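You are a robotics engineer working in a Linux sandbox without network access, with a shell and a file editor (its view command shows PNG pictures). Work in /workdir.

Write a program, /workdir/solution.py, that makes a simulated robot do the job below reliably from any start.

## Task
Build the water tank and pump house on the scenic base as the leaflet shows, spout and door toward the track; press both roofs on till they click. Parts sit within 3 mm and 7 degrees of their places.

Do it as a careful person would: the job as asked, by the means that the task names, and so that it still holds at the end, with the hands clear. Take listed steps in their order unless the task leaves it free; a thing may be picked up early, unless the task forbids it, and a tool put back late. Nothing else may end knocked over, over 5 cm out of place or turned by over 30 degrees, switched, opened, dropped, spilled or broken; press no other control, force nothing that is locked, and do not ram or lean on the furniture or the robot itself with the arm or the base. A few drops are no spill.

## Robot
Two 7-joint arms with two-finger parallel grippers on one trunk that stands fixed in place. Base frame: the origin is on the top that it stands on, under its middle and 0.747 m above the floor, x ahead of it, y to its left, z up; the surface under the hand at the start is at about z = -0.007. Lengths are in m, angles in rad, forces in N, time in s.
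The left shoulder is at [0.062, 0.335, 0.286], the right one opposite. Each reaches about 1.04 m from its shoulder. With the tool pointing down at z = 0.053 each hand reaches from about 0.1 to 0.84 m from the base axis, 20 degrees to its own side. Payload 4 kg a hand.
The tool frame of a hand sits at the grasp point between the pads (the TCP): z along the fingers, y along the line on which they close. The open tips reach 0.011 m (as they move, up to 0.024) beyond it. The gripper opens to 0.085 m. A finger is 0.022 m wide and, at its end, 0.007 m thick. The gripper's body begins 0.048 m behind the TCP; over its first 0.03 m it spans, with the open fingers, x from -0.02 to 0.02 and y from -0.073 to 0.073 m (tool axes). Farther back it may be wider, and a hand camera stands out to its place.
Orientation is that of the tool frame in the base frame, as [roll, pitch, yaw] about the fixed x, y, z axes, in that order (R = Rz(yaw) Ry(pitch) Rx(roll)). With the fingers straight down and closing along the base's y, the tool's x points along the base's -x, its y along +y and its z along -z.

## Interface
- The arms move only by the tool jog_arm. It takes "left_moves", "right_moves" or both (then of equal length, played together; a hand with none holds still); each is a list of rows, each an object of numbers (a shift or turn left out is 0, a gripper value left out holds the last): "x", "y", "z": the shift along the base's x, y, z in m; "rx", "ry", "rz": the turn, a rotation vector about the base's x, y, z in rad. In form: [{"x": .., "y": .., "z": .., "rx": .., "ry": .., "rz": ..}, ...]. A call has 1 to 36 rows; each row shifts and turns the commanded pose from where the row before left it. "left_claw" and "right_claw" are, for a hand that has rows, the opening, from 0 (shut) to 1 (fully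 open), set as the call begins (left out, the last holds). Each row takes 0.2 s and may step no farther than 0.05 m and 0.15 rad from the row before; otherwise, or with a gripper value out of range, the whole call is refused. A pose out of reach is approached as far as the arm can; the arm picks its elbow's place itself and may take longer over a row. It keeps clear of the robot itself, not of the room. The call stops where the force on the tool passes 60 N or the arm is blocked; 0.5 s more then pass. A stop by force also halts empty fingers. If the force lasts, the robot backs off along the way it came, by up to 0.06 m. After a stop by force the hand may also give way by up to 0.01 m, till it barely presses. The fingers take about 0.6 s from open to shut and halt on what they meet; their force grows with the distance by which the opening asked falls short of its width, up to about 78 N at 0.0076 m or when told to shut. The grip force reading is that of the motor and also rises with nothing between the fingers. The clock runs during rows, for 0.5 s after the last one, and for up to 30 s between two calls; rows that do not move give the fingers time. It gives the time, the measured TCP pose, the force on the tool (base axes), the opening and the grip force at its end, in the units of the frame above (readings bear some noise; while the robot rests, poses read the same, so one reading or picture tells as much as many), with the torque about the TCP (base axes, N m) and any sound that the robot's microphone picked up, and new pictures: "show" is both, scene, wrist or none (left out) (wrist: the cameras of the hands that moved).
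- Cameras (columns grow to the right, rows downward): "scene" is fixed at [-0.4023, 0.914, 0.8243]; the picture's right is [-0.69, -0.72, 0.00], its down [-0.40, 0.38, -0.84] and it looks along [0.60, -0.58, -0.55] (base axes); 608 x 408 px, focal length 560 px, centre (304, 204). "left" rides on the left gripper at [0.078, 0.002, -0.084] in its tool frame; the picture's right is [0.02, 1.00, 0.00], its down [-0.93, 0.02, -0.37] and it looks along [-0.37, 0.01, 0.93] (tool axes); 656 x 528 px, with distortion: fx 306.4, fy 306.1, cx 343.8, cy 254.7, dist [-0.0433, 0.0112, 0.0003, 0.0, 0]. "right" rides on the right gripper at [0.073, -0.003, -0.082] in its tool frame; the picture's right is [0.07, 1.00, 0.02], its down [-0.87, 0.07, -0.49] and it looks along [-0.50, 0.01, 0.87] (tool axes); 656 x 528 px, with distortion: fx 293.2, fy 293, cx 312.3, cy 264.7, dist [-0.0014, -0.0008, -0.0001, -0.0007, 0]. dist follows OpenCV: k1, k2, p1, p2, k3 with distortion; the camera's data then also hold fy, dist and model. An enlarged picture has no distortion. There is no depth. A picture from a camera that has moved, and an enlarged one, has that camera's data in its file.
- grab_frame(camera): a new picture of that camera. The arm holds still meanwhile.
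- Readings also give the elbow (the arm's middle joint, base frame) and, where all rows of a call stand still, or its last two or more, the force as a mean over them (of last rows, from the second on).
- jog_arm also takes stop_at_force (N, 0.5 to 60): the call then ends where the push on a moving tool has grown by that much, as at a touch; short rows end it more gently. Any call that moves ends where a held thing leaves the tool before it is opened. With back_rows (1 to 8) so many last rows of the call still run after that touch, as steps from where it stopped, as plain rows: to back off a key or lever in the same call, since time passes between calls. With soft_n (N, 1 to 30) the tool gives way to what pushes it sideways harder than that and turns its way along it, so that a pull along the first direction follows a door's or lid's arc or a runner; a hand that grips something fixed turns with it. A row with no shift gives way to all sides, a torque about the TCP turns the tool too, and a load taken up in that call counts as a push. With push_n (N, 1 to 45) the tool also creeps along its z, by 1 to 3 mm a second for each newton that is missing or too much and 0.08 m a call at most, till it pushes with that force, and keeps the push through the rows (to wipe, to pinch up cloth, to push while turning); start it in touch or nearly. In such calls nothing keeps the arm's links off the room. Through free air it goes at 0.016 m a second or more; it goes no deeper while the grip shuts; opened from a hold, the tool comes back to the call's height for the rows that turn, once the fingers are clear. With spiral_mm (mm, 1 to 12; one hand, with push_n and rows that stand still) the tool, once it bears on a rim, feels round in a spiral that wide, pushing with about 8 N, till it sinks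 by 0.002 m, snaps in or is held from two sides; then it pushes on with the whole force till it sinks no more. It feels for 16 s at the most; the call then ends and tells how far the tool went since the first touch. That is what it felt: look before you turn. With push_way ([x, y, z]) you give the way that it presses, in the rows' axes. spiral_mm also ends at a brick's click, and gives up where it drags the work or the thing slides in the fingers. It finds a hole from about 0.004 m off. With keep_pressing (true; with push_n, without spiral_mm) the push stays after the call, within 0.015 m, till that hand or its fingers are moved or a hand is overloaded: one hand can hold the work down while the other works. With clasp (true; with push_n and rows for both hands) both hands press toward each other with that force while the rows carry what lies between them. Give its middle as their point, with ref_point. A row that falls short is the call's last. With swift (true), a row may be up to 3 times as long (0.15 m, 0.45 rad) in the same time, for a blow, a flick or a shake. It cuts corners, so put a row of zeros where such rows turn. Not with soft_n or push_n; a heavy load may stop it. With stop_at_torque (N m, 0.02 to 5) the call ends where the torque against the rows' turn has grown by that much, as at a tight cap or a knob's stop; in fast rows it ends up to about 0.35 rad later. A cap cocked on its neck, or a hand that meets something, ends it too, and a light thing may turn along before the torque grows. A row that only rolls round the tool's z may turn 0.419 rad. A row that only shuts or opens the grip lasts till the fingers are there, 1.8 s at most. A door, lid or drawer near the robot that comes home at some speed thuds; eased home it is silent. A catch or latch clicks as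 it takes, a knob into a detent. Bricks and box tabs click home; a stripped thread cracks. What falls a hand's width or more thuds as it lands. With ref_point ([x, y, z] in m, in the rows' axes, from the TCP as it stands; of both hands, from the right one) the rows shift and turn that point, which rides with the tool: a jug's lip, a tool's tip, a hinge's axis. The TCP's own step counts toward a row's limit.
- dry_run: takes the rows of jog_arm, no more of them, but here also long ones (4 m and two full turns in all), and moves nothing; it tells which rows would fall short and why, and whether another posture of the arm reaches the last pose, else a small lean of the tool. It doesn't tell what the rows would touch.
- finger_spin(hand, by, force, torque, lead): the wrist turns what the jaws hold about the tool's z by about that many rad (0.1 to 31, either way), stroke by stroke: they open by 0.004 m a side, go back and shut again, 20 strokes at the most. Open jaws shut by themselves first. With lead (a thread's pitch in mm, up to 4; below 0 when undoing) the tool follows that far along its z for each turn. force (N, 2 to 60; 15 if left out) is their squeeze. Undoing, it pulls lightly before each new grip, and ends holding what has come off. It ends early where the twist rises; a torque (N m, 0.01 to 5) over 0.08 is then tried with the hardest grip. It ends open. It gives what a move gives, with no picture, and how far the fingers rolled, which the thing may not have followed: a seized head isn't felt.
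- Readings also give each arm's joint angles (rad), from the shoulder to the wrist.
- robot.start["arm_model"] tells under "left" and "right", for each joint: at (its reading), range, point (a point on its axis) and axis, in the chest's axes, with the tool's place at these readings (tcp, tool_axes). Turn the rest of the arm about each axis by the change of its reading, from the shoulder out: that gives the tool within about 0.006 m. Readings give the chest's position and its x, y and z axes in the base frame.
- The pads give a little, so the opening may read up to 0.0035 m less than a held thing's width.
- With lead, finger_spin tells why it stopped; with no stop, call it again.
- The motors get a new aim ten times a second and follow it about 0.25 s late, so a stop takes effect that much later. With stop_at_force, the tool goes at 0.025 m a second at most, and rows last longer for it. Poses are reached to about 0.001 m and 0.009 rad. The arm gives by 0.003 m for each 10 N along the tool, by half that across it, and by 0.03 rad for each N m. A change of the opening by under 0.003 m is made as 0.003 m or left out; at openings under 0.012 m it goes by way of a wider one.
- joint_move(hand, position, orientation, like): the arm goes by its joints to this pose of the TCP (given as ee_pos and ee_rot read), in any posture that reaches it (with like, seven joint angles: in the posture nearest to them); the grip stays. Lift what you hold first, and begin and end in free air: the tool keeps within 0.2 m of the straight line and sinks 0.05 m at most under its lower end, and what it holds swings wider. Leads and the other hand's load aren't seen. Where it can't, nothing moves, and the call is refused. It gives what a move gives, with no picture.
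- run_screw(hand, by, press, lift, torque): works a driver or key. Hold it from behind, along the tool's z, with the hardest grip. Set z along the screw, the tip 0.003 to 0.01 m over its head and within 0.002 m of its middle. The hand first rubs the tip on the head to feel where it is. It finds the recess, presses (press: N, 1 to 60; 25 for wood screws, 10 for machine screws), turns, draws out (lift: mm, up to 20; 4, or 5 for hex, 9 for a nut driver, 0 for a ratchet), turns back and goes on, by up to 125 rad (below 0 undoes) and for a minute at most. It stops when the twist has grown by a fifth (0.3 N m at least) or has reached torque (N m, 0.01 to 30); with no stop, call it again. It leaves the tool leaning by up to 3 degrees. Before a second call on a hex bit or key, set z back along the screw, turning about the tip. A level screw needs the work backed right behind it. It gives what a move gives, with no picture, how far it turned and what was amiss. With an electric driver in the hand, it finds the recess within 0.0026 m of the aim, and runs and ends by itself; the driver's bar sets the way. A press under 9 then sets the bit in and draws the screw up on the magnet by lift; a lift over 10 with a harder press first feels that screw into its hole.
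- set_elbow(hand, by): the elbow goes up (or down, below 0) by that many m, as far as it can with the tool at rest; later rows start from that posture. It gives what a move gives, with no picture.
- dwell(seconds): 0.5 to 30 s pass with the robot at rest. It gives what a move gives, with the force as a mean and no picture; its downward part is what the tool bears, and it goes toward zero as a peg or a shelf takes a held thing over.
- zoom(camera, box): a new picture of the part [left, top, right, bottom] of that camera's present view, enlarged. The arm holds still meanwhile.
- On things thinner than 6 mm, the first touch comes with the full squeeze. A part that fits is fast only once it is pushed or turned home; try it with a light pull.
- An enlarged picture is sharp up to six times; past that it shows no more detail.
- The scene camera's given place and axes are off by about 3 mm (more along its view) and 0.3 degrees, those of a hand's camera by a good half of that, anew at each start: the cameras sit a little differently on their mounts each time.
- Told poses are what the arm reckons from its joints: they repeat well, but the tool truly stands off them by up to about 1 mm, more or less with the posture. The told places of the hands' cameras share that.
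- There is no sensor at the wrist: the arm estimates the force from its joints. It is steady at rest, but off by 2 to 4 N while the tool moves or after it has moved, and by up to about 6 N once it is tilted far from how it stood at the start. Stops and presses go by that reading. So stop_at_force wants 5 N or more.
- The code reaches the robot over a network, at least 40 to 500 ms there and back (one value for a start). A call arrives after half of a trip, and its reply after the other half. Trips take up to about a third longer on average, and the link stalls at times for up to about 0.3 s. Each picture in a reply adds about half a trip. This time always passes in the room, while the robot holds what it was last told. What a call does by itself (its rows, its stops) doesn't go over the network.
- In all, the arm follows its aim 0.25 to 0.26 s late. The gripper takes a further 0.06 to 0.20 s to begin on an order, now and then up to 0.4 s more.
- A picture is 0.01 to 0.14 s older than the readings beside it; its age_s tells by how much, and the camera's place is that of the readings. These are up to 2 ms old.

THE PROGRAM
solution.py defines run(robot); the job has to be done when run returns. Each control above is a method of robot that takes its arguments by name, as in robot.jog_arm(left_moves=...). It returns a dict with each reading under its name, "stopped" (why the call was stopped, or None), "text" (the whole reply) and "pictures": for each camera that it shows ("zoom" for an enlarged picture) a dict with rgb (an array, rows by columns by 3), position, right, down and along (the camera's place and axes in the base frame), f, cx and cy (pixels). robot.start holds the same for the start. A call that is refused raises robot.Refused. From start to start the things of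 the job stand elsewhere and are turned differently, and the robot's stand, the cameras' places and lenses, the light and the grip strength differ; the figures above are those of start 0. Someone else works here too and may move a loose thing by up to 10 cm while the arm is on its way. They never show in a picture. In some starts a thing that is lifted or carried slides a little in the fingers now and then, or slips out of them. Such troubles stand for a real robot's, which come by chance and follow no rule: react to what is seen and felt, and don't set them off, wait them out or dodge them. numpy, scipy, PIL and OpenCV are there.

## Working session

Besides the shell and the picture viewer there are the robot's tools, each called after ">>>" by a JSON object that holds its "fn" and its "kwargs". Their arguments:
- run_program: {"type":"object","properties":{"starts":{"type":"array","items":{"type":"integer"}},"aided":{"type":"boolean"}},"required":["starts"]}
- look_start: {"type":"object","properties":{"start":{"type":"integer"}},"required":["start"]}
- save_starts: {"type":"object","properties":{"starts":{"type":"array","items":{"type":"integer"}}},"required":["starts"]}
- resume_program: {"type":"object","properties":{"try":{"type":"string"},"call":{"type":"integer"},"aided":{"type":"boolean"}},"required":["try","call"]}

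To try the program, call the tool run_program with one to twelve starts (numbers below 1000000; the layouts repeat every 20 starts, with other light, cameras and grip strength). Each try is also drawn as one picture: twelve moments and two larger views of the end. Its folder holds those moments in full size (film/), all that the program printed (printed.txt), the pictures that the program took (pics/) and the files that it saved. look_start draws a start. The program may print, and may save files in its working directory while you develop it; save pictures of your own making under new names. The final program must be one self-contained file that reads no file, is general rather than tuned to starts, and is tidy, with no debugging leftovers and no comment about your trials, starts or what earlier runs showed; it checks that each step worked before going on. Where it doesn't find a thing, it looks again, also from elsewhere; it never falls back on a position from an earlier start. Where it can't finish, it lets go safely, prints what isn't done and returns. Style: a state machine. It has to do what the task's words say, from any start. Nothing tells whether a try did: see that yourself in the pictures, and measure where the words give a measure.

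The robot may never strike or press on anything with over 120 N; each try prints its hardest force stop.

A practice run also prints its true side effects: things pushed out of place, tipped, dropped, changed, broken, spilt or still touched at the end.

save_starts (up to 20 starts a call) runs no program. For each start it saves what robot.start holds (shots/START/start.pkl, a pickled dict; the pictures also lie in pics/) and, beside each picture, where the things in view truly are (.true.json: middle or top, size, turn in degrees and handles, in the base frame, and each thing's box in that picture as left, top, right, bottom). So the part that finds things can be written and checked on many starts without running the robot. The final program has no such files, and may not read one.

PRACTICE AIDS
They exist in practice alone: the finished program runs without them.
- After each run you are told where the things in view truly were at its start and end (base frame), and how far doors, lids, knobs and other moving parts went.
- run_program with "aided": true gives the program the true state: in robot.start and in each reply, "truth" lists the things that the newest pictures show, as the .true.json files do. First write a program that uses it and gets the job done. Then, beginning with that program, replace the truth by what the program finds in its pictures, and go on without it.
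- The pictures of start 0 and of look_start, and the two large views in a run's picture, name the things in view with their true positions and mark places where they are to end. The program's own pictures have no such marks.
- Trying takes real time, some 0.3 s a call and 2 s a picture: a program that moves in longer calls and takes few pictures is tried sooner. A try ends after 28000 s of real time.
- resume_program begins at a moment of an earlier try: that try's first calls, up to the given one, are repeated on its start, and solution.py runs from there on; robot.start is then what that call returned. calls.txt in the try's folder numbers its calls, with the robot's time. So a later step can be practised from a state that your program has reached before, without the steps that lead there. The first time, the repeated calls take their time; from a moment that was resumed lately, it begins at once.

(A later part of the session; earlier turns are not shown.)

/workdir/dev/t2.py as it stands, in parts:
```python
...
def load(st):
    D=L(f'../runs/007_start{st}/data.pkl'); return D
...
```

```bash
cd /workdir/dev; cat src/d_search.py
```

```text
from src.c_vision import *  # DEV


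# ---------------------------------------------------------------------------------------------
# Finding a body: many trial poses are judged by outline and paint, and the best are improved
# ---------------------------------------------------------------------------------------------

RANDOM = np.random.default_rng(0)
SIDES = unit(np.array([cell for cell in grid(*[range(-4, 5)] * 3) if 3.6 < norm(cell) < 4.6]))
PROBES = 96
FAINT, FAIR, CLEAR = 0.36, 0.48, 0.6  # qualities of a sighting


def draw(weights, count):
    """Indices in a random order, each about as often as its weight says."""
    marks = (np.arange(count) + 0.5) / count * np.sum(weights)
    return RANDOM.permutation(np.searchsorted(np.cumsum(weights), marks))


@functools.cache
def paints_of(shape):
    return sorted({solid.paint for solid in shape.solids} - {None})


@functools.cache
def probes(shape, side):
    """Points that show from one of SIDES: on edges, and on paint (weight > 0) or just beside it (< 0).

    The last result is how much that side tells: little, if the shape is seen edge-on.
    """
    eye = shape.middle + SIDES[side] * max(0.2, 3 * shape.radius)
    index, rim = outline(Body(shape, np.eye(4)), eye)
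    length = shape.edge_length[index] * norm(np.cross(shape.edge_way[index], SIDES[side]))
    edges = index[draw(length * np.where(rim, 1, 0.4), 5 * PROBES)]
    edges = edges[~shape.hides(eye, shape.edge_point[edges])]
    facing = np.maximum((shape.skin_normal * unit(eye - shape.skin_point)).sum(1) - 0.1, 1e-9)
    skin = draw(facing * shape.skin_paint.astype(bool), 10 * PROBES)
    skin = skin[np.argsort(hidden := shape.hides(eye, shape.skin_point[skin]))[:max(1, (~hidden).sum())]]
    paint = np.searchsorted(paints_of(shape), shape.skin_paint[skin].astype(str))
    on = draw(np.bincount(paint)[paint] ** -0.5, PROBES * 2 // 3)
    across = unit(np.cross(shape.edge_way[edges], SIDES[side])) * max(1.2 * MM, shape.radius / 22)
    beside = RANDOM.permutation(np.r_[shape.edge_point[edges] + across, shape.edge_point[edges] - across])
    beside = np.resize(beside[~shape.hides(eye, 2 * beside - eye)], (PROBES // 3, 3))
    nearest = (unit(beside - eye) @ unit(shape.skin_point[skin] - eye).T).argmax(1)
    order = np.argsort(np.r_[np.arange(len(on)), 2 * np.arange(len(beside)) + 1.5])
    edges = np.resize(edges, PROBES)
    points = np.stack([shape.edge_point[edges], shape.edge_point[edges] + MM * shape.edge_way[edges],
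                       np.r_[shape.skin_point[skin[on]], beside][order]])
    return (points.astype(np.float32), np.r_[paint[on], paint[nearest]][order],
            np.r_[np.full(len(on), 1.5), np.full(len(beside), -1.5)][order], np.clip(8 * facing.mean(), 0.35, 1))


class Evidence:
    """A picture's edge directions and its likeness to a shape's paints, in cells of the size `grain`."""

    def __init__(self, shape, view, place, grain):
        self.shape, self.view = shape, view
        pixel = view.pixel_size(place)
        self.border = shape.radius / pixel
        full = np.array(view.rgb.shape[1::-1])
        self.size = np.maximum(np.round(full * min(1, pixel / grain)), 8).astype(int)
        zoom = self.size / full
        lens = np.r_[np.c_[np.diag(view.focal * zoom), (view.centre + 0.5) * zoom + 1], [Z]]
        self.camera = lens @ inverse(view.pose)[:3]
        tones, commonness, uncovered = (cv2.resize(np.float32(image), self.size, interpolation=cv2.INTER_AREA)
                                        for image in (view.tones, view.commonness, view.uncovered))
        smooth = cv2.GaussianBlur(tones * np.float32([2, 2, 1]), (0, 0), 0.7)
        right, down = (cv2.Sobel(smooth, -1, *order, scale=1 / 8) for order in ((1, 0), (0, 1)))
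        power = (right ** 2 + down ** 2).sum(2) + 0.04 ** 2
        layers = [uncovered, (right ** 2 - down ** 2).sum(2) / power, 2 * (right * down).sum(2) / power]
        rare = 1 / (1 + (commonness * np.float32(full.prod() * pixel ** 2 / (0.6 * shape.area))) ** 2)
        for paint in paints_of(shape):
            mean, spread = np.float32(PAINTS[paint])
            layers.append(rare / (1 + ((((tones - mean) / spread) ** 2).sum(2) / 4) ** 2))
        self.percents = np.array([np.pad(np.int8(np.rint(100 * layer)), 1).ravel() for layer in layers])

    def read(self, layer, cells=slice(None)):
        """Layer 0 is what lies uncovered, 1 and 2 hold the edge directions, and the rest the paints."""
        return self.percents[layer, cells] * np.float32(0.01)

    def judge(self, placings, count):
        """For each placing, the summed agreement of its probes with the picture, and how many it shows."""
        total, shown = np.zeros((2, len(placings)))
        middles = placings[:, :3] @ np.r_[self.shape.middle, 1]
        near = np.flatnonzero(self.view.contains(self.view.project(middles), -0.7 * self.border))
        if not len(near):
            return total, shown
        toward = np.einsum("ni,nij->nj", self.view.eye - middles[near], placings[near, :3, :3])
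        sides, which = np.unique((toward @ SIDES.T).argmax(1), return_inverse=True)
        points, paints, weights, telling = map(np.array, zip(*[probes(self.shape, side) for side in sides]))
        cameras = (self.camera @ placings[near]).astype(np.float32)
        points = points[:, :, :count].reshape(len(sides), -1, 3).transpose(0, 2, 1)[which]
        x, y, depth = (cameras[..., :3] @ points + cameras[..., 3:]).reshape(-1, 3, 3, count).transpose(1, 2, 0, 3)
        x, y = np.array([x, y]) / np.maximum(depth, 0.01)
        edge, skin = (np.clip(y[::2], 0, self.size[1] + 1).astype(np.int32) * (self.size[0] + 2)
                      + np.clip(x[::2], 0, self.size[0] + 1).astype(np.int32))
        dx, dy = x[1] - x[0], y[1] - y[0]
        along = (self.read(1, edge) * (dy * dy - dx * dx) - self.read(2, edge) * 2 * dx * dy) / (dx**2 + dy**2 + 1e-9)
        alike = self.read(3 + paints[which, :count], skin) * weights[which, :count]
        on_edge, on_skin = self.read(0, edge), self.read(0, skin)
        total[near] = telling[which] * (np.maximum(along, 0) * on_edge + alike * on_skin).sum(1)
        shown[near] = telling[which] * (on_edge + on_skin).sum(1)
        return total, shown


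def judge(evidence, placings, count=PROBES):
    """How well each placing agrees with the pictures, and how far they show enough of it to tell.

    Pictures from the same eye together count as one.
    """
    totals, showns = np.swapaxes([each.judge(placings, count) for each in evidence], 0, 1)
    eyes = [each.view.eye for each in evidence]
    shares = showns / ((cdist(eyes, eyes) < 2 * MM) @ showns + 1e-9)
    total, shown = (shares * totals).sum(0), (shares * showns).sum(0)
    enough = np.minimum(shown / (0.7 * count * np.sqrt(len(evidence))), 1)
    return enough * total / (shown + 0.1 * count), enough


@dataclass
class Sighting:
    body: Body
    quality: float


def search(kind, guesses, leeway, views, others=(), blanks=(), ground=lambda points: -1.0):
    """The best few sightings that can be reached from guessed placings, within a leeway and above the ground.

    What already showed in `blanks`, views of the same ground without the thing, does not count.
    Nor, for a slender thing, do lines that run on beyond its ends.
    """
    shape, sizes = kind.shape, leeway.sizes
    levers = np.r_[1, 1, 1, [0.6 * shape.radius] * 4]
    place = (guesses[:, :3] @ np.r_[shape.middle, 1]).mean(0)
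    fine = max(shape.radius / 100, 0.3 * MM)
    coarse = np.clip((sizes * levers).max() / 2, fine, shape.radius / 20)
    offsets = np.zeros((len(guesses), 7))
    unmoved = [(guesses[0], offsets[0])] * (len(guesses) == 1)
    beyonds = [pose_of(end * shape.middle) for end in (-2.1, 2.1) if kind.slender and len(guesses) >= 100]
    if len(guesses) < 100:
        guesses = np.repeat(guesses, 1500 // len(guesses), 0)
        offsets = RANDOM.normal(size=(len(guesses), 7)) * RANDOM.uniform(0, 1.3, (len(guesses), 1)) * sizes
    extremes = shape.corners[np.unique((shape.corners @ grid(*[(-1, 0, 1)] * 3).T).argmax(0))]

    def doubt(placings, count=PROBES):
        rivals = [judge(evidence, placings @ beyond, count)[0] for beyond in beyonds]
        rivals += [judge(background, placings, count)[0]] if blanks else []
        points = extremes @ placings[:, :3, :3].transpose(0, 2, 1) + placings[:, None, :3, 3]
        sunk = np.maximum((ground(points) - points[..., 2]).max(1) - 2.5 * MM, 0)
        return 0.8 * (np.max([np.full(len(placings), 0.15), *rivals], 0) - 0.15) + 0.03 * sunk / MM

    def merit(starts, steps, count):
        placings = leeway.apply(shape, starts, steps)
        agreement = judge(evidence, placings, count)[0] - doubt(placings, count)
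        return agreement - 0.004 * ((steps / sizes) ** 2).sum(1)

    for grain, climbers, count in zip(np.geomspace(coarse, fine, 4), (160, 50, 20, 10), (32, 48, 96, 96)):
        look = kind.sketch if kind.sketch and grain > 1.2 * fine else shape
        evidence, background = ([Evidence(look, view, place, grain) for view in each] for each in (views, blanks))
        if len(guesses) > 4000:
            merits = [merit(guesses[k:k + 4000], offsets[k:k + 4000], 12) for k in range(0, len(guesses), 4000)]
            kept = np.argsort(-np.concatenate(merits))[:4000]
            guesses, offsets = guesses[kept], offsets[kept]
        merits = merit(guesses, offsets, count)
        kept = distinct(kind, leeway.apply(shape, guesses, offsets), merits, 2 * grain, others)[:climbers]
        guesses, offsets, merits = guesses[kept], offsets[kept], merits[kept]
        tries = 800 // climbers
        for stride in (2, 1.4, 1, 0.7) * bool(len(kept)):
            steps = RANDOM.normal(size=(len(kept), tries, 7)) * RANDOM.integers(2, size=(len(kept), tries, 7))
            steps = offsets[:, None] + steps * np.minimum(stride * grain / levers, sizes / 2)
            tried = merit(np.repeat(guesses, tries, 0), steps.reshape(-1, 7), count).reshape(-1, tries)
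            better = np.flatnonzero(tried.max(1) > merits)
            offsets[better], merits[better] = steps[better, tried[better].argmax(1)], tried[better].max(1)
    finalists = distinct(kind, leeway.apply(shape, guesses, offsets), merits, 2 * coarse, others)[:3]
    sightings = []
    for guess, offset in [*zip(guesses[finalists], offsets[finalists]), *unmoved]:
        expected = Body.placed(shape, guess)
        offset, support = fit(expected, offset, leeway, views, others, 4 * fine)
        body = leeway.moved(expected, offset)
        (likeness,), (enough,) = judge(evidence, body.placing[None])
        agreement = (enough * support + likeness) / 2 - doubt(body.placing[None])[0]
        likeliness = 0.02 * body.pose[2, 2] - 0.004 * ((offset / sizes) ** 2).sum()
        sightings.append(Sighting(body, agreement + likeliness))
    return sorted(sightings, key=lambda sighting: -sighting.quality)


def distinct(kind, placings, merits, apart, others):
    """Indices of the placings by falling merit, without near twins and without those inside other bodies.

    A placing ranks lower, the more better ones there are at about its place.
    """
    order = np.argsort(-merits)[:1500]
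    shape, placings = kind.shape, placings[order]
    middles = placings[:, :3] @ np.r_[shape.middle, 1]
    heading = kind.turns * np.arctan2(placings[:, 1, 0], placings[:, 0, 0])
    turn = np.c_[placings[:, :3, 2], np.c_[np.cos(heading), np.sin(heading)] * (kind.turns < 8) / kind.turns]
    first = np.sort(np.unique(np.round(np.c_[middles, turn * shape.radius / 2] / apart), True, axis=0)[1])
    core = np.c_[shape.skin_point[::len(shape.skin_point) // 12][:12], np.ones(12)]
    for other in others:
        near = first[norm(middles[first] - other.middle) < other.radius]
        if len(near) and other.radius < 0.1:
            points = (placings[near, :3] @ core.T).transpose(0, 2, 1).reshape(-1, 3)
            first = np.setdiff1d(first, near[(other.gap(points) < 1.5 * MM).reshape(-1, 12).mean(1) > 0.45])
    crowd = np.tril(cdist(middles[first], middles[first]) < 0.6 * shape.radius).sum(1)
    return order[first][np.argsort(0.05 * np.log(crowd) - merits[order[first]])]


def resting_guesses(kind, scale, places, views, upright=True, count=30000):
    """Placings that rest on some of the places, the more often the more of the kind's paint shows there."""
    shape = kind.shape
    hull = Solid(shape.corners / MM)
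    sides = hull.triangles[:, 1:] - hull.triangles[:, :1]
    rests = np.array([swing(-Z if upright else normal, -Z)[:3, :3] for normal in hull.normals])
    rest = draw(norm(np.cross(sides[:, 0], sides[:, 1])), len(places))
    middles = places - np.outer((rests[:, 2] @ (shape.corners - shape.middle).T).min(1)[rest] * scale, Z)
    logs, seen = np.zeros((2, len(places)))
    for view in views:
        evidence = Evidence(shape, view, middles.mean(0), np.sqrt(shape.area) / 60)
        layers = evidence.read(slice(None))
        alike = (layers[3:].max(0) * norm(layers[1:3].T)).reshape(evidence.size[::-1] + 2)
        shown = view.sees(middles)
        x, y, depth = evidence.camera @ np.c_[middles, np.ones(len(places))][shown].T
        logs[shown] += np.log(cv2.GaussianBlur(alike, (0, 0), 8)[np.int32(y / depth), np.int32(x / depth)] + 1e-3)
        seen += shown
    chosen = draw(np.exp(2 * logs / np.maximum(seen, 1)) * (seen > 0) + 1e-9, count)
    headings = Rotation.from_rotvec(np.outer(RANDOM.uniform(0, 2 * np.pi, count), Z)).as_matrix()
    placings = np.tile(np.eye(4), (count, 1, 1))
    placings[:, :3, :3] = headings @ rests[rest[chosen]] * scale
    placings[:, :3, 3] = middles[chosen] - placings[:, :3, :3] @ shape.middle
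    return placings


def tumbled_guesses(body, count=40000):
    """Placings near a body's own, turned every way."""
    placings = np.tile(np.eye(4), (count, 1, 1))
    placings[:, :3, :3] = Rotation.random(count, random_state=RANDOM).as_matrix() * body.scale
    placings[:, :3, 3] = RANDOM.normal(body.middle, 14 * MM, (count, 3)) - placings[:, :3, :3] @ body.shape.middle
    return placings


def lookalikes(body):
    """Placings of a body turned about its middle by right angles, which are easily taken for each other."""
    turns = np.array([pose_of(turn=turn) for turn in Rotation.create_group("O").as_matrix()])
    about = pose_of(body.shape.middle)
    return body.placing @ about @ turns @ inverse(about)


def turned_to_mark(mark, body, views, loyalty=0.04):
    """A sighting of the body in that one of its otherwise equal poses in which its mark shows best."""
    if not mark:
        return Sighting(body, 1.0)
    bulk = [replace(body, shape=mark.bulk)] if mark.bulk else []
    evidence = [Evidence(mark.shape, replace(view, screens=view.screens + bulk), body.middle, 0.3 * MM)
                for view in views]
    placings = body.placing @ np.array(mark.turns)
    merits = judge(evidence, placings)[0]
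    best = np.argmax(merits + 0.15 * placings[:, 2, 2] + loyalty * (np.arange(len(merits)) == 0))
    return Sighting(Body.placed(body.shape, placings[best]), merits[best])
```

```bash
cd /workdir/dev; cat src/g_plan.py; cat mock.py snapload.py
```

```text
from src.f_scene import *  # DEV


# ---------------------------------------------------------------------------------------------
# Planning grips, viewpoints and ways.  Costs count like millimetres of clearance given up.
# ---------------------------------------------------------------------------------------------

ROOMY, TIGHTEST, GIVE = 4 * MM, 0.3 * MM, 2 * MM
TAKING_GAPS = ((6 * MM, 0.0), (4 * MM, 0.3), (2.5 * MM, 0.6))
LEAVING_GAPS = ((2.5 * MM, 0.0),)
HANDOVER_COST, ASIDE_COST, MISS_COST, WORST_COST = 3.0, 10.0, 4.0, 45.0


@dataclass
class Grip:
    """The tool's pose in a part's frame, with the fingers shut to `width` and opened to `opening`."""
    tool: np.ndarray
    width: float
    cost: float
    opening: float = FULL_OPENING


@dataclass
class Plan:
    """An arm takes a part: to seat it, to hold it in a `meeting` pose for the other arm, or to put it `aside`."""
    arm: Arm
    grip: Grip
    cost: float
    meeting: np.ndarray = None
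    aside: bool = False


@functools.cache
def grips_on(kind, scale):
    grips = []
    depths, offsets = ((7, 0), (4.8, 1), (3.2, 2.5)), ((0, 0), (5, 1), (-5, 1), (8, 5), (-8, 5))
    for pinch, side, angle in itertools.product(kind.pinches, (1, -1), np.radians(range(0, 360, 15))):
        across, width = side * pinch.axis, pinch.width * MM * scale
        ahead = carry(spin(across, angle), Y if across[2] else -Z)
        middle = pose_of(np.multiply(pinch.point, MM * scale), np.c_[np.cross(across, ahead), across, ahead])
        grips += [Grip(middle @ pose_of((offset * MM, 0, depth * MM - fingertip(width))), width,
                       pinch.cost + shallow + aside)
                  for depth, shallow in depths for offset, aside in offsets]
    return grips


def lean_cost(upward):
    """The cost of a hand's lean, from the upward part of the tool's z."""
    lean = np.arccos(np.clip(-upward, -1, 1))
    return 2 * lean + 2 * lean ** 2


class Station:
    """A part at a place where an arm is to take it or to leave it."""

    def __init__(self, arm, kind, body, obstacles, gaps, in_air=False):
        self.arm, self.kind, self.body, self.obstacles, self.gaps = arm, kind, body, obstacles, gaps
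        self.in_air = in_air
        self.itself, self.neighbours = Obstacles([body]), Obstacles(obstacles.loose)
        self.grips = grips_on(kind, body.scale)
        self.turns = np.array(kind.symmetries)
        upward = np.array([grip.tool[:3, 2] for grip in self.grips]) @ (body.pose @ self.turns)[:, 2, :3].T
        self.least_costs = self.lean_cost(upward.min(1))

    def lean_cost(self, upward):
        return 0.1 * lean_cost(upward) if self.in_air else np.where(upward < -0.45, lean_cost(upward), np.inf)

    def adapt(self, grip):
        """The cheapest of a grip's symmetric twins, with an opening and its cost here; None if none will do."""
        best = None
        for cost, k in sorted((self.effort(grip, turn), k) for k, turn in enumerate(self.turns)):
            for gap, narrow in self.gaps:
                if cost + narrow < (best.cost if best else np.inf):
                    twin = Grip(self.turns[k] @ grip.tool, grip.width, cost + narrow, grip.width + 2 * gap)
                    twin.cost += self.crowding(twin)
                    if twin.cost < (best.cost if best else np.inf):
                        best = twin
        return best

    def effort(self, grip, turn):
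        tool = self.body.pose @ turn @ grip.tool
        cost = float(self.lean_cost(tool[2, 2]))
        for pose in (shifted(tool, 0.05 * Z), backed(tool), tool):
            if cost == np.inf or (joints := self.arm.posture(pose)) is None:
                return np.inf
        misses = sum(norm(tool[:3, 3] - missed[:3, 3]) < 12 * MM and norm(turn_between(tool, missed)) < 0.4
                     for missed in self.arm.misses)
        across = max(0, -0.2 - self.arm.side * tool[1, 3])
        return cost + MISS_COST * misses + 60 * across + 0.04 * joints[6] ** 2 + 5 * max(0, abs(joints[6]) - 2.5)

    def crowding(self, grip):
        """The cost of passing close to things.  As the arm gives, the tips may just touch what is under them."""
        tool = self.body.pose @ grip.tool
        backs = [-tool[:3, 2] * back for back in (GIVE, 15 * MM, 35 * MM)]
        ups = [] if self.in_air or tool[2, 2] < -0.99 else [Z * up * MM for up in (10, 25)]
        shut_gap, gap = self.obstacles.clearance(hand_at(shifted(tool, backs[0]), grip.width), ROOMY), ROOMY
        for by in backs + ups:
            if min(shut_gap, gap) >= TIGHTEST:
                gap = self.obstacles.clearance(hand_at(shifted(tool, by), grip.opening), gap)
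        if min(shut_gap, gap) < TIGHTEST or self.itself.clearance(hand_at(tool, grip.opening), ROOMY) < 1.2 * MM:
            return np.inf
        arrivals = (hand_at(shifted(backed(tool), up * Z), grip.opening) for up in (60 * MM, 0))
        if all(self.obstacles.clearance(hand, 2 * ROOMY) < 2 * ROOMY for hand in arrivals):
            return np.inf
        loose_gap = self.neighbours.clearance(hand_at(tool, grip.opening), ROOMY)
        hidden = self.obstacles.hidden_share((tool @ self.arm.mount)[:3, 3], self.body.spread(12))
        return (np.subtract(ROOMY, (gap, shut_gap, loose_gap)) / MM) ** 2 @ (0.4, 0.2, 2.0) + 0.5 * hidden

    def choices(self, count, ceiling):
        """The cheapest few grips that will do."""
        bounds = self.least_costs + [grip.cost for grip in self.grips]
        adapted = (replace(twin, cost=twin.cost + self.grips[k].cost) for k in np.argsort(bounds)
                   if bounds[k] < ceiling and (twin := self.adapt(self.grips[k])))
        return list(itertools.islice((grip for grip in adapted if grip.cost < ceiling), count))


def plan_direct(source, seat, ceiling=WORST_COST):
    """The cheapest grip with which one arm both takes and seats a part."""
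    best, bounds = None, source.least_costs + seat.least_costs + [grip.cost for grip in source.grips]
    for k in np.argsort(bounds):
        if bounds[k] >= ceiling:
            break
        grip = source.grips[k]
        if (leaving := seat.adapt(grip)) and (taking := source.adapt(grip)):
            cost = grip.cost + taking.cost + leaving.cost
            if cost < ceiling:
                best, ceiling = Plan(source.arm, taking, cost), cost - 0.3
    return best


def plan_handover(source, seat, ceiling):
    """A grip for one arm, and a pose in which it leaves room for a grip with which the other seats the part."""
    givers = source.choices(40, ceiling - HANDOVER_COST)
    takers = [replace(grip, tool=turn @ grip.tool) for grip in seat.choices(40 * bool(givers), ceiling)
              for turn in seat.turns[::max(1, len(seat.turns) // 4)]]
    hands = [Obstacles([hand_at(giver.tool, opening, fine=True) for opening in (giver.width, giver.opening)])
             for giver in givers]
    pairs = [(HANDOVER_COST + giver.cost + taker.cost, giver, hand, taker)
             for giver, hand in zip(givers, hands) for taker in takers]
    best = None
    for cost, giver, hand, taker in sorted(pairs, key=lambda pair: pair[0]):
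        gap, needed = 2 * ROOMY, max(2 * MM, 2 * ROOMY - 2 * (ceiling - cost) * MM)
        for back, wider in ((0, 8), (0, 0), (15, 8)):
            if gap > needed:
                gap = hand.clearance(hand_at(backed(taker.tool, back * MM), taker.width + wider * MM), gap)
        if gap > needed:
            meeting = meeting_pose(source.body, ((source.arm, giver), (seat.arm, taker)), source.obstacles)
            if meeting is not None:
                best = Plan(source.arm, giver, cost + 0.5 * (2 * ROOMY - gap) / MM, meeting)
                ceiling = best.cost - 0.3
    return best


def plan_aside(source, _, ceiling):
    """A grip with which a part can at least be put where it is easier to take."""
    plans = [Plan(source.arm, grip, grip.cost + ASIDE_COST, aside=True)
             for grip in source.choices(20, ceiling - ASIDE_COST)]
    return min(plans, key=lambda plan: plan.cost, default=None)


def best_plan(arms, kind, body, seat, obstacles, may_put_aside):
    """The cheapest way to begin with a part; the first arm is the nearer one."""
    near, far = [Station(arm, kind, body, obstacles, TAKING_GAPS) for arm in arms]
    near_seat, far_seat = [Station(arm, kind, seat, obstacles, LEAVING_GAPS) for arm in arms]
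    ways = [(plan_direct, near, near_seat), (plan_direct, far, far_seat),
            (plan_handover, near, far_seat), (plan_handover, far, near_seat),
            (plan_aside, near, None), (plan_aside, far, None)]
    best = None
    for planner, source, goal in ways:
        if planner is not plan_aside or not best or may_put_aside:
            best = planner(source, goal, best.cost - 1 if best else WORST_COST) or best
    return best


def meeting_pose(body, holds, obstacles):
    """A pose of a part in the air in which two arms, each from its own side, can hold it with ease."""
    def ease(pose):
        tools = [(arm, pose @ grip.tool) for arm, grip in holds]
        return sum(-arm.side * tool[1, 2] - 0.5 * tool[2, 2] for arm, tool in tools)

    poses = [pose_of(MEETING_PLACE - turn @ body.shape.middle, turn)
             for turn in Rotation.random(600, random_state=RANDOM).as_matrix()]
    for pose in sorted(poses, key=ease, reverse=True)[:100]:
        hands = [(arm, backed(pose @ grip.tool, back)) for arm, grip in holds for back in (0, 2 * STANDOFF)]
        if (all(arm.posture(tool, spare=0.15) is not None for arm, tool in hands)
                and all(obstacles.clearance(hand_at(tool, FULL_OPENING), 0.02) >= 0.02 for _, tool in hands)):
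            return pose
    return None


def viewpoints(arm, points, distance, elevations, obstacles, eyes, sweep):
    """Tool poses for looking at some points, the best first: a free sight from elsewhere than other eyes.

    The arm looks from its own side, or from up to `sweep` rad round from there.
    """
    target, rated = points.mean(0), []
    bearings = np.arange(RANDOM.uniform(0, 0.25) - sweep, sweep, 0.25) + arm.side * np.pi / 2
    for bearing, elevation in grid(bearings, elevations):
        for farther, aside in itertools.product((0, 0.05, 0.1), (0.25, -0.15)):
            pose = arm.viewpoint(target, bearing, elevation, distance + farther, aside)
            joints = arm.posture(pose)
            if joints is not None and obstacles.clearance(hand_at(pose, FULL_OPENING), 0.035) >= 0.035:
                eye = (pose @ arm.mount)[:3, 3]
                apart = min([abs(np.sin(bearing - np.arctan2(*(other - target)[1::-1]))) for other in eyes], default=0)
                across = max(0, 0.15 - arm.side * carry(pose, -HAND * Z)[1])
                effort = 0.05 * norm(joints - arm.joints) + 2 * across + 2 * farther - 0.3 * aside
                rated.append((effort + 2 * obstacles.hidden_share(eye, points) - 2 * apart, pose))
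                break
    return [pose for _, pose in sorted(rated, key=lambda entry: entry[0])]


def free_spot(arm, body, grip, obstacles):
    """A tool pose that rests a held body on the open table, within easy reach; or None."""
    around, handy = Obstacles(obstacles.bodies, walls=obstacles.walls), np.array([0.4, 0.25 * arm.side])
    height = obstacles.table + body.pose[2, 3] - body.corners[:, 2].min()
    places = sorted(handy + RANDOM.uniform(-0.25, 0.25, (400, 2)), key=lambda place: norm(place - handy))
    for room, place, turn in itertools.product((75 * MM, 45 * MM, 20 * MM), places, (0, 1, -1)):
        there = body.at(shifted(spin(Z, turn) @ pose_of(turn=body.pose[:3, :3]), (*place, height)))
        tool = there.pose @ grip.tool
        hands = hand_at(tool, grip.opening), hand_at(backed(tool), FULL_OPENING)
        if (norm(place - arm.shoulder[:2]) > 0.29
                and all(arm.posture(shifted(hand.pose, rise * Z)) is not None for hand in hands for rise in (0, 0.06))
                and around.clearance(there, room) >= room
                and all(around.clearance(hand, 20 * MM) >= 20 * MM for hand in hands)):
            return tool
    return None


def find_shove(arm, body, obstacles):
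    """A tool pose and a stroke by which the shut fingers shove a body along the ground, where there is room."""
    itself, rated = Obstacles([body]), []
    foot = np.r_[body.middle[:2], body.corners[:, 2].min() + 0.5 * MM]
    for x, y, roll, pitch, yaw, heading in RANDOM.uniform(-1, 1, (4000, 6)):
        turn = pose_of(turn=(0.4 * roll, 0.4 * pitch, 0)) @ spin(Z, np.pi * yaw) @ DOWN
        tip = min(hand_at(turn, 0).corners, key=lambda corner: corner[2])
        tool = shifted(turn, foot + np.multiply((x, y, 0), body.radius + 20 * MM) - tip)
        stroke = carry(spin(Z, np.pi * heading), 16 * MM * X)
        if (all(arm.posture(pose) is not None for pose in (tool, backed(tool), shifted(tool, stroke)))
                and itself.clearance(hand_at(tool, 0), ROOMY) > 2 * MM
                and itself.clearance(hand_at(shifted(tool, stroke / 2), 0), ROOMY) < 0):
            poses = [backed(tool), *(shifted(tool, share * stroke + ROOMY * Z) for share in (0, 0.5, 1))]
            room = min(obstacles.clearance(hand_at(pose, 0), ROOMY) for pose in poses)
            ahead = obstacles.clearance(body.at(shifted(body.pose, stroke / 2 + ROOMY * Z)), ROOMY)
            rated += [(room + ahead, tool, stroke)] * int(room > 2.5 * MM)
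    return max(rated, key=lambda entry: entry[0])[1:] if rated else None


def find_way(arm, goal, obstacles, load=None):
    """Poses to swing through from over the arm's pose to over the goal, no higher than need be; or None."""
    start = arm.pose
    movers = [hand_at(start, arm.opening)] + [load] * bool(load)

    def free(pose, room):
        return all(obstacles.clearance(body.at(pose @ inverse(start) @ body.pose), room) >= room for body in movers)

    def clear(first, last, room):
        postures = np.linspace(first, last, 3 + int(np.abs(last - first) @ [20, 20, 15, 15, 10, 10, 4]))
        return all(free(arm.pose_at(joints), room) for joints in RANDOM.permutation(postures))

    def raised(pose, level):
        return shifted(pose, Z * max(0, level - pose[2, 3]))

    ceiling = min(next((level for level in np.arange(pose[2, 3], 0.42, 0.015)
                        if not free(raised(pose, level + 0.015), 2 * MM)), 0.42) for pose in (start, goal))
    places = RANDOM.uniform((0.3, 0.15, 0.2), (0.5, 0.45, 0.36), (12, 3)) * [1, arm.side, 1]
    detours = [[shifted(pose, by * arm.side * Y)] for by in (0.08, 0.16) for pose in (start, goal)]
    detours += [[shifted(spin(Z, RANDOM.uniform(1.5, 4.8)) @ DOWN, place)] for place in places]
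    for room, detour in itertools.product((15 * MM, 6 * MM), [[]] + detours):
        for level in np.arange(min(start[2, 3], goal[2, 3]), ceiling + MM, 0.045 if detour else 0.015):
            way = [raised(pose, level) for pose in (start, *detour, goal)]
            postures = [arm.joints if level <= start[2, 3] else arm.posture(way[0]), *map(arm.posture, way[1:])]
            if (all(joints is not None for joints in postures)
                    and all(clear(*pair, room) for pair in itertools.pairwise(postures))):
                return way
    return None
"""Logic test: fake vision and a robot that goes where it is told."""
import sys,pickle,json,glob,os,numpy as np
import sol; from sol import *
SC=json.load(open('scales.json'))
def truth_bodies(st):
    T={}
    for f in glob.glob(f'/workdir/shots/{st}/pics/*.true.json'):
        for t in json.load(open(f))['things']: T[t['name'],tuple(t['centre'])]=t
    out=[]
    for t in T.values():
        k=ALLK[TN.get(t['name'],t['name'])];s=1 if k is LEAFLET else SC[st];P=spin(Z,np.radians(t['yaw']))
        P[:3,3]=t['centre']-P[:3,:3]@(k.shape.corners.min(0)+k.shape.corners.max(0))/2*s;out.append((k,Body(k.shape,P,s)))
    return out
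class R:
    class Refused(Exception):pass
    def __init__(s,st): s.start=pickle.load(open(f'/workdir/shots/{st}/start.pkl','rb')); s.s={k:v for k,v in s.start.items() if k not in('pictures','arm_model')}
    def dwell(s,seconds): return dict(s.s)
    def grab_frame(s,camera): return {'pictures':s.start['pictures']}
    def zoom(s,camera,box):
        a=s.b.arms[camera=='right'];C=a.pose@a.mount
        return {'pictures':{'zoom':dict(s.start['pictures'][camera],position=C[:3,3],right=C[:3,0],down=C[:3,1],along=C[:3,2])}}
    def joint_move(s,hand,position,orientation,like): s.s.update({hand+'_ee_pos':position,hand+'_ee_rot':orientation,hand+'_joint angles':like});return dict(s.s)
    def jog_arm(s,**k):
        h='left' if 'left_moves' in k else 'right';a=s.b.arms[h=='right'];P=a.pose
        for r in k[h+'_moves']: P=pose_of(P[:3,3]+[r['x'],r['y'],r['z']],pose_of(turn=[r['rx'],r['ry'],r['rz']])[:3,:3]@P[:3,:3])
        s.s[h+'_ee_pos']=P[:3,3];s.s[h+'_ee_rot']=Rotation.from_matrix(P[:3,:3]).as_euler('xyz')
        if a.posture(P) is not None: s.s[h+'_joint angles']=a.posture(P)
        else:
            j=next((j for j in(a.posture(P@spin(Z,q)) for q in(.7,-.7)) if j is not None),None)
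            if j is None: print('jog to no posture',P[:3,3]*1e3)
            else: s.s[h+'_joint angles']=j
        if h+'_claw' in k:
            w=k[h+'_claw']*.085;fr=sys._getframe(4)
            if fr.f_code.co_name=='grasp' and w<fr.f_locals['grip'].width: w=fr.f_locals['grip'].width
            s.s[h+'_width']=w
        return dict(s.s,text='',**({'heard':'snap'} if sys._getframe(3).f_code.co_name=='nudge' else {}))
def mock(st,alter=None):
    tb=truth_bodies(st);r=R(st);b=r.b=Build(Spy(r))
    if alter: alter(tb)
    def seek(self,thing,*a):
        for e in tb:
            if e[0] is thing.kind: tb.remove(e);return Sighting(e[1],.8)
        return Sighting(None,0)
    Scene.seek=Scene.seek_on_base=Scene.seek_at_seat=seek;Scene.seek_leaflet=lambda s,v:seek(s,s.leaflet);Scene.examine=lambda self,p,body,v:Sighting(body,.8)
    B=next(b for k,b in tb if k is BASE);n,e=B.pose[:3,1],B.pose[:3,0];sol.find_walls=lambda v:((n,n@B.middle+.335),(e,e@B.middle+.575))
    sol.search=lambda kind,g,*a,**k:[Sighting(Body.placed(kind.shape,g[0]),.8)]
    b.run()
if __name__=='__main__':
    os.makedirs('/tmp/mock/m',exist_ok=True);os.makedirs('/tmp/mock/s',exist_ok=True);os.chdir('/tmp/mock');G.f=open('log.txt','w')
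    import io,contextlib,collections
    for st in map(int,sys.argv[1:]):
        t=time.time();o=io.StringIO();G.f=open(f'log{st}.txt','w')
        with contextlib.redirect_stdout(o):
            try: mock(st)
            except KeyboardInterrupt: print('STOP')
        print(st,'%.0fs'%(time.time()-t),len(truth_bodies(st)),'; '.join(f'{n}x {l}'.replace('1x The water tank and the pump house are built.','OK') for l,n in collections.Counter(o.getvalue().splitlines()).items()),[l[4:-1] for l in open(f'log{st}.txt') if l[:7] in('  # l c','  # r c') and float(l[7:].split()[0])>5],flush=True)
from mock import *
def load(run,snap):
    st=int(run.split('start')[1])%20;r=R(st);b=r.b=Build(Spy(r));z=pickle.load(open(f'/workdir/runs/{run}/s/{snap}.pkl','rb'));state=restore(b,z)
    for a,e in zip(b.arms,z['arms']): a.mount=e[1];a.reply=e[2];r.s.update({k:v for k,v in e[2].items() if k.startswith(a.name)})
    return b,state
```

```bash
cd /workdir/dev; cat src/z_debug.py; cat build.py; ls ../shots | wc -l; ./py - <<'E'
import json,glob,numpy as np,collections
R=collections.defaultdict(list)
for f in glob.glob('/workdir/shots/*/pics/*scene*.true.json')+glob.glob('/workdir/shots/*/*scene*.true.json'):
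    d=json.load(open(f))
    for t in (d if isinstance(d,list) else d.get('things',[])):
        p=t.get('middle') or t.get('top')
        if p: R[t['name']].append(p)
for k,v in R.items():
    v=np.array(v);print(k,len(v),v.min(0)[:2],v.max(0)[:2])
E
```

```text
from src.h_build import *  # DEV
import pickle, os, time, base64, traceback
np.set_printoptions(precision=1, suppress=True, linewidth=200)
CFG = {}
#CFG#
ALLK = {k.name: k for k in [BASE, LEAFLET, *BOARDS] + [s.kind for s in SITES + STEPS]}
TN = {'water tank parts board': 'tank parts board', 'pump house parts board': 'house parts board', 'water stop leaflet': 'leaflet', 'round green roof': 'round roof',
      'grey gabled roof': 'gabled roof', 'red pipe casing': 'pipe casing', 'white model ladder': 'ladder', 'brick chimney': 'chimney'}
class G: calls = 0; truth = {}; pics = {}; npic = 0; n = 0; f = None; t0 = time.time(); line = ''; t = 0
def wr(s):
    if G.f: G.f.write(s + '\n'); G.f.flush()
def note(s): wr('  # ' + s); G.line += ' | ' + s
def kname(b): return next((n for n, k in ALLK.items() if k.shape is b.shape), None)
def pack(b): return b and (kname(b), b.pose, b.scale)
def unpack(p): return p and Body(ALLK[p[0]].shape, p[1], p[2])
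def centre(b): return b.outward((b.shape.corners.min(0) + b.shape.corners.max(0)) / 2)
def vs_truth(kind, b):
    ts = G.truth.get(kind.name)
    if not ts: return ''
    t = min(ts, key=lambda t: norm(t['centre'] - centre(b))); p = 360 / kind.turns
    y = np.degrees(np.arctan2(b.pose[1, 0], b.pose[0, 0])) - t['yaw']
    return 'err %s yaw %.1f tilt %.0f/%d' % ((centre(b) - t['centre']) / MM, (y + p / 2) % p - p / 2, np.degrees(np.arccos(min(1, b.pose[2, 2]))), t['tilt'])
def log(tag, kind, sightings, views, guesses=None, leeway=None, others=()):
    if not G.f: return
    G.n += 1; g = np.reshape(guesses, (-1, 4, 4)); b = sightings[0].body if sightings else None
    vs = [dict(pic=v.rgb_no, pose=v.pose, focal=v.focal, centre=v.centre, screens=[(s.pose, round(2000 * abs(s.shape.solids[1].corners[:, 1]).min())) for s in v.screens if not kname(s)], masks=[pack(s) for s in v.screens if kname(s)]) for v in map(numbered, views)]
    pickle.dump(dict(tag=tag, kind=kind.name, found=[(pack(s.body), s.quality) for s in sightings], views=vs, guesses=g if len(g) < 100 else None,
                     leeway=leeway and vars(leeway), others=[pack(o) for o in others], truth=G.truth), open(f'm/{G.n}.pkl', 'wb'))
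    moved = '' if len(g) > 1 or not b else 'moved %s %s' % ((b.middle - carry(g[0], b.shape.middle)) / MM, np.degrees(turn_between(Body.placed(b.shape, g[0]).pose, b.pose)))
    wr(f"  m{G.n} {tag} {kind.name} g{len(g)} p{vs[0]['pic']}+{len(vs)} q={' '.join('%.2f' % s.quality for s in sightings)} {moved} {vs_truth(kind, b) if b else ''}")
def numbered(v): v.rgb_no = G.pics[v.rgb[::50, ::50].tobytes()]; return v
def log_state(b, state):
    wr(f'{state.name} call {G.calls} t={G.t:.0f} real={time.time() - G.t0:.0f} {b.steps[0].kind.name if b.steps else ""}')
    S = b.scene
    snap = dict(state=state.name, steps=len(b.steps), worker=b.arms.index(b.worker), part=b.part and S.things.index(b.part), grip=b.grip and vars(b.grip),
                chosen=b.chosen and (b.arms.index(b.chosen.arm), vars(b.chosen.grip), b.chosen.cost, b.chosen.meeting, b.chosen.aside), scale=S.scale, table=S.table, walls=S.walls, resting=pack(b.resting),
                things=[(pack(t.body), t.last_seen, t.seated_by and STEPS.index(t.seated_by) + 1) for t in S.things], kinds=[t.kind.name for t in S.things],
                arms=[(a.mount_error, a.mount, {k: v for k, v in a.reply.items() if k not in ('pictures', 'truth')}) for a in b.arms])
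    if G.f: pickle.dump(snap, open(f's/{G.calls}_{state.name}.pkl', 'wb'))
    if state is State.CHOOSE and not b.may_lean and len(STEPS) - len(b.steps) >= CFG.get('stop', 99): raise KeyboardInterrupt
    if time.time() - G.t0 > CFG.get('limit', 3000) or (state is State.RECOVER and b.setbacks >= CFG.get('setbacks', 99)): raise KeyboardInterrupt
    if 'hook' in CFG: CFG['hook'](b, state)
def restore(b, z):
    S = b.scene; S.scale, S.table = z['scale'], z['table']; b.steps = b.steps[len(STEPS) - z['steps']:]; b.worker = b.arms[z['worker']]; S.walls = z.get('walls', ((X, .64), (-Y, .56)))
    for t, (p, l, s) in zip(S.things, z['things']): t.body, t.last_seen, t.seated_by = unpack(p), l, s and STEPS[s - 1]
    for t, k in zip(S.things, z.get('kinds', [])): t.kind = ALLK[k]
    b.part = None if z['part'] is None else S.things[z['part']]; b.grip = z['grip'] and Grip(**z['grip'])
    c = z['chosen']; b.chosen = c and Plan(b.arms[c[0]], Grip(**c[1]), *c[2:]); b.resting = unpack(z.get('resting'))
    for a, e in zip(b.arms, z['arms']): a.mount_error = e[0]; a.calibrated = True
    return State[z['state']]
def log_plan(b):
    p = b.chosen; g = p.grip; s = b.scene.scale; tip = carry(g.tool, fingertip(g.width) * Z) / MM / s
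    note('%s c%.1f w%.0f+%.0f z%.0f o%.0f t%.0f%s' % (p.arm.name[0], p.cost, g.width / MM / s, (g.opening - g.width) / MM, tip[2], norm(tip[:2]), np.degrees(np.arccos(np.clip(-g.tool[2, 2], -1, 1))), ' ASIDE' * p.aside if p.meeting is None else ' HANDOVER'))
def log_check(b, sighting, shift, turn):
    note(f'check q{sighting.quality:.2f} {shift / MM} {np.degrees(norm(turn)):.1f}')
    if CFG.get('verbose'): print(b.part.kind.name + G.line)
    wr('SUM ' + b.part.kind.name + G.line); G.line = ''
class Spy:
    def __init__(s, r): s.r = r; s.Refused = r.Refused; s.start = r.start
    def __getattr__(s, name):
        def call(**k):
            try: r = getattr(s.r, name)(**k)
            except s.Refused as e: wr(f'    REFUSED {name} {e}'); G.calls += 1; raise
            G.calls += 1; new = {}
            for t in r.get('truth') or []: new.setdefault(TN.get(t['name'], t['name']), []).append(t)
            G.truth = {**G.truth, **new}
            if name == 'zoom':
                G.npic += 1; rgb = r['pictures']['zoom']['rgb']; G.pics[rgb[::50, ::50].tobytes()] = G.npic
            elif name in ('jog_arm', 'joint_move'):
                h = k.get('hand') or ('left' if 'left_moves' in k else 'right'); G.t = r['t']
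                d = np.array([[row[a] for a in 'xyz'] for row in k.get(h + '_moves', [dict(x=0, y=0, z=0)])]).sum(0) / MM
                extra = {a: v for a, v in r.items() if not a.startswith(('left', 'right', 'chest')) and a not in ('t', 'text', 'pictures', 'truth', 'stopped')}
                opts = ' '.join(f'{a}={v:.2f}' for a, v in k.items() if isinstance(v, float))
                wr(f"    {G.calls} {name[:3]} {h[0]} {d if d.any() else ''} {opts} -> {np.array(r[h + '_ee_pos']) / MM} F{np.array(r[h + '_force'])} w{r[h + '_width'] / MM:.1f} g{r[h + '_grasp_force']:.0f} {' '.join(l for l in r['text'].splitlines() if 'sound' in l or 'heard' in l)} {(r['stopped'] or '')[8:110]} {extra or ''}")
                if r['stopped'] or 'push_n' in k or extra: open('texts.txt', 'a').write(f"--- {G.calls}\n{r['text']}\n")
            return r
        return call
def run(robot):
    G.f = open('log.txt', 'w'); os.makedirs('m', exist_ok=True); os.makedirs('s', exist_ok=True); G.calls = CFG.get('call', 0); G.t0 = time.time()
    b = Build(Spy(robot))
    try: b.run(restore(b, pickle.loads(base64.b64decode(CFG['snap']))) if 'snap' in CFG else State.PREPARE)
    except KeyboardInterrupt: print('debug stop', G.line)
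    import resource; print('real %.0f s, cpu %.0f s, %d pictures, %d MB' % (time.time() - G.t0, time.process_time(), G.npic, resource.getrusage(0).ru_maxrss / 1024))
"""build.py [final] [key=value ...] [snap=runs/X/s/N_STATE.pkl] [hook=file.py]: concatenate src to ../solution.py. '# DEV' lines are always dropped, '# LOG' lines are dropped in final."""
import sys,glob,re,base64,os
args=sys.argv[1:]; final='final' in args
files=sorted(glob.glob('src/[a-y]_*.py'))+([] if final else ['src/z_debug.py'])
out=''
for f in files:
    t=''.join(l for l in open(f) if not l.rstrip().endswith('# DEV') and not(final and l.rstrip().endswith('# LOG')))
    out+=t.strip('\n')+'\n\n\n'
cfg=''
for k,v in (a.split('=',1) for a in args if '=' in a):
    if k=='snap': cfg+=f"CFG['snap']={base64.b64encode(open(v,'rb').read())!r};CFG['call']={os.path.basename(v).split('_')[0]}\n"
    elif k=='hook': cfg+=open(v).read()+"\nCFG['hook']=hook\n"
    else: cfg+=f"CFG[{k!r}]={v}\n"
out=out.replace('#CFG#\n',cfg)
open('../solution.py','w').write(out.rstrip()+'\n'); compile(out,'s','exec'); print(out.count('\n'),'lines')
if not final: open('sol.py','w').write(out)
60
```

```bash
cd /workdir/dev; cat ed.py; grep -n "PATCH" src/*.py | cut -c1-190; python - <<'E'
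import json,glob,numpy as np,collections
R=collections.defaultdict(list)
for f in glob.glob('/workdir/shots/*/pics/*.true.json'):
    for t in json.load(open(f))['things']: R[t['name']].append(t['centre'])
for k,v in R.items():
    v=np.array(v);print(k,len(v),v.min(0)[:2],v.max(0)[:2])
E
cat moved.py; ./py moved.py | tail -40
```

```text
def sub(p,a,b):
    import glob
    p=glob.glob(f'/workdir/dev/src/{p}_*.py')[0] if len(p)==1 else p
    t=open(p).read(); assert t.count(a)==1,(p,t.count(a),a); open(p,'w').write(t.replace(a,b))
def between(p,a,b,new):
    """replace from the start of a up to (not including) b"""
    import glob
    p=glob.glob(f'/workdir/dev/src/{p}_*.py')[0] if len(p)==1 else p
    t=open(p).read(); assert t.count(a)==1,(p,t.count(a),a); i=t.index(a); j=t.index(b,i+len(a)) if b else len(t); open(p,'w').write(t[:i]+new+t[j:])
src/f_scene.py:42:PATCHES, PATCH_HALF = np.array([(0.33, y, 0.0) for y in (0.0, 0.3, -0.3)]), 0.21
src/f_scene.py:169:            likely = PATCHES[[self.base, *self.boards].index(board)]
src/f_scene.py:170:        return np.argsort(norm(PATCHES - likely))
src/f_scene.py:191:            sightings = [best, self.seek(thing, PATCHES[number], views_of(number))]
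src/f_scene.py:199:            self.identify(thing, views_of(int(norm(PATCHES - best.body.middle).argmin())))
src/f_scene.py:258:        return np.c_[middle[:2] + RANDOM.uniform(-PATCH_HALF, PATCH_HALF, (count, 2)), np.full(count, self.table)]
src/h_build.py:148:        middle = PATCHES[number]
src/h_build.py:151:        square, views = np.c_[CORNERS, np.zeros(4)] * PATCH_HALF / 2, []
scenic base 180 [ 0.281 -0.063] [0.402 0.05 ]
red pipe casing 177 [0.166 0.234] [0.378 0.455]
timber frame 357 [0.181 0.257] [0.389 0.441]
tank platform 180 [0.305 0.282] [0.494 0.465]
water tank 180 [0.324 0.125] [0.456 0.35 ]
white model ladder 180 [0.215 0.17 ] [0.361 0.252]
door wall 177 [ 0.207 -0.307] [ 0.42  -0.154]
two-window wall 180 [ 0.206 -0.314] [ 0.383 -0.179]
end wall 360 [ 0.186 -0.44 ] [ 0.426 -0.258]
brick chimney 177 [ 0.22  -0.428] [ 0.492 -0.162]
round green roof 180 [ 0.306 -0.257] [0.458 0.321]
grey gabled roof 180 [ 0.274 -0.411] [0.477 0.328]
water stop leaflet 177 [ 0.506 -0.125] [0.636 0.156]
water tank parts board 144 [0.258 0.235] [0.415 0.329]
pump house parts board 51 [ 0.237 -0.337] [ 0.443 -0.216]
"""moved.py GLOB: things whose truth changed while they were not the step's part"""
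import sys,glob,re,pickle,numpy as np
for r in sorted(glob.glob('/workdir/runs/'+sys.argv[1])):
    last={};k=pk='';out=[]
    for l in open(r+'/log.txt'):
        if l[:1].isupper() and l[:3]!='SUM': k=l.split(' ',5)[-1].strip();st=l.split()[0]
        x=re.match(r'  m(\d+)',l)
        if not x: continue
        for n,ts in pickle.load(open(f'{r}/m/{x[1]}.pkl','rb'))['truth'].items():
            seen=last.setdefault(n,[])
            for t in ts:
                d=min([np.linalg.norm(np.subtract(t['centre'],c)) for c in seen],default=1)
                if d>.0025:
                    if len(seen)>=(2 if n in('timber frame','end wall') else 1) and n!=k: out.append(f"m{x[1]} {st} {k}: {n} {d*1e3:.0f}mm tilt{t['tilt']}")
                    seen.append(t['centre'])
    print(r[14:],*out,sep='\n   ')Traceback (most recent call last):
  File "/workdir/dev/moved.py", line 3, in <module>
    for r in sorted(glob.glob('/workdir/runs/'+sys.argv[1])):
                                               ~~~~~~~~^^^
IndexError: list index out of range
```

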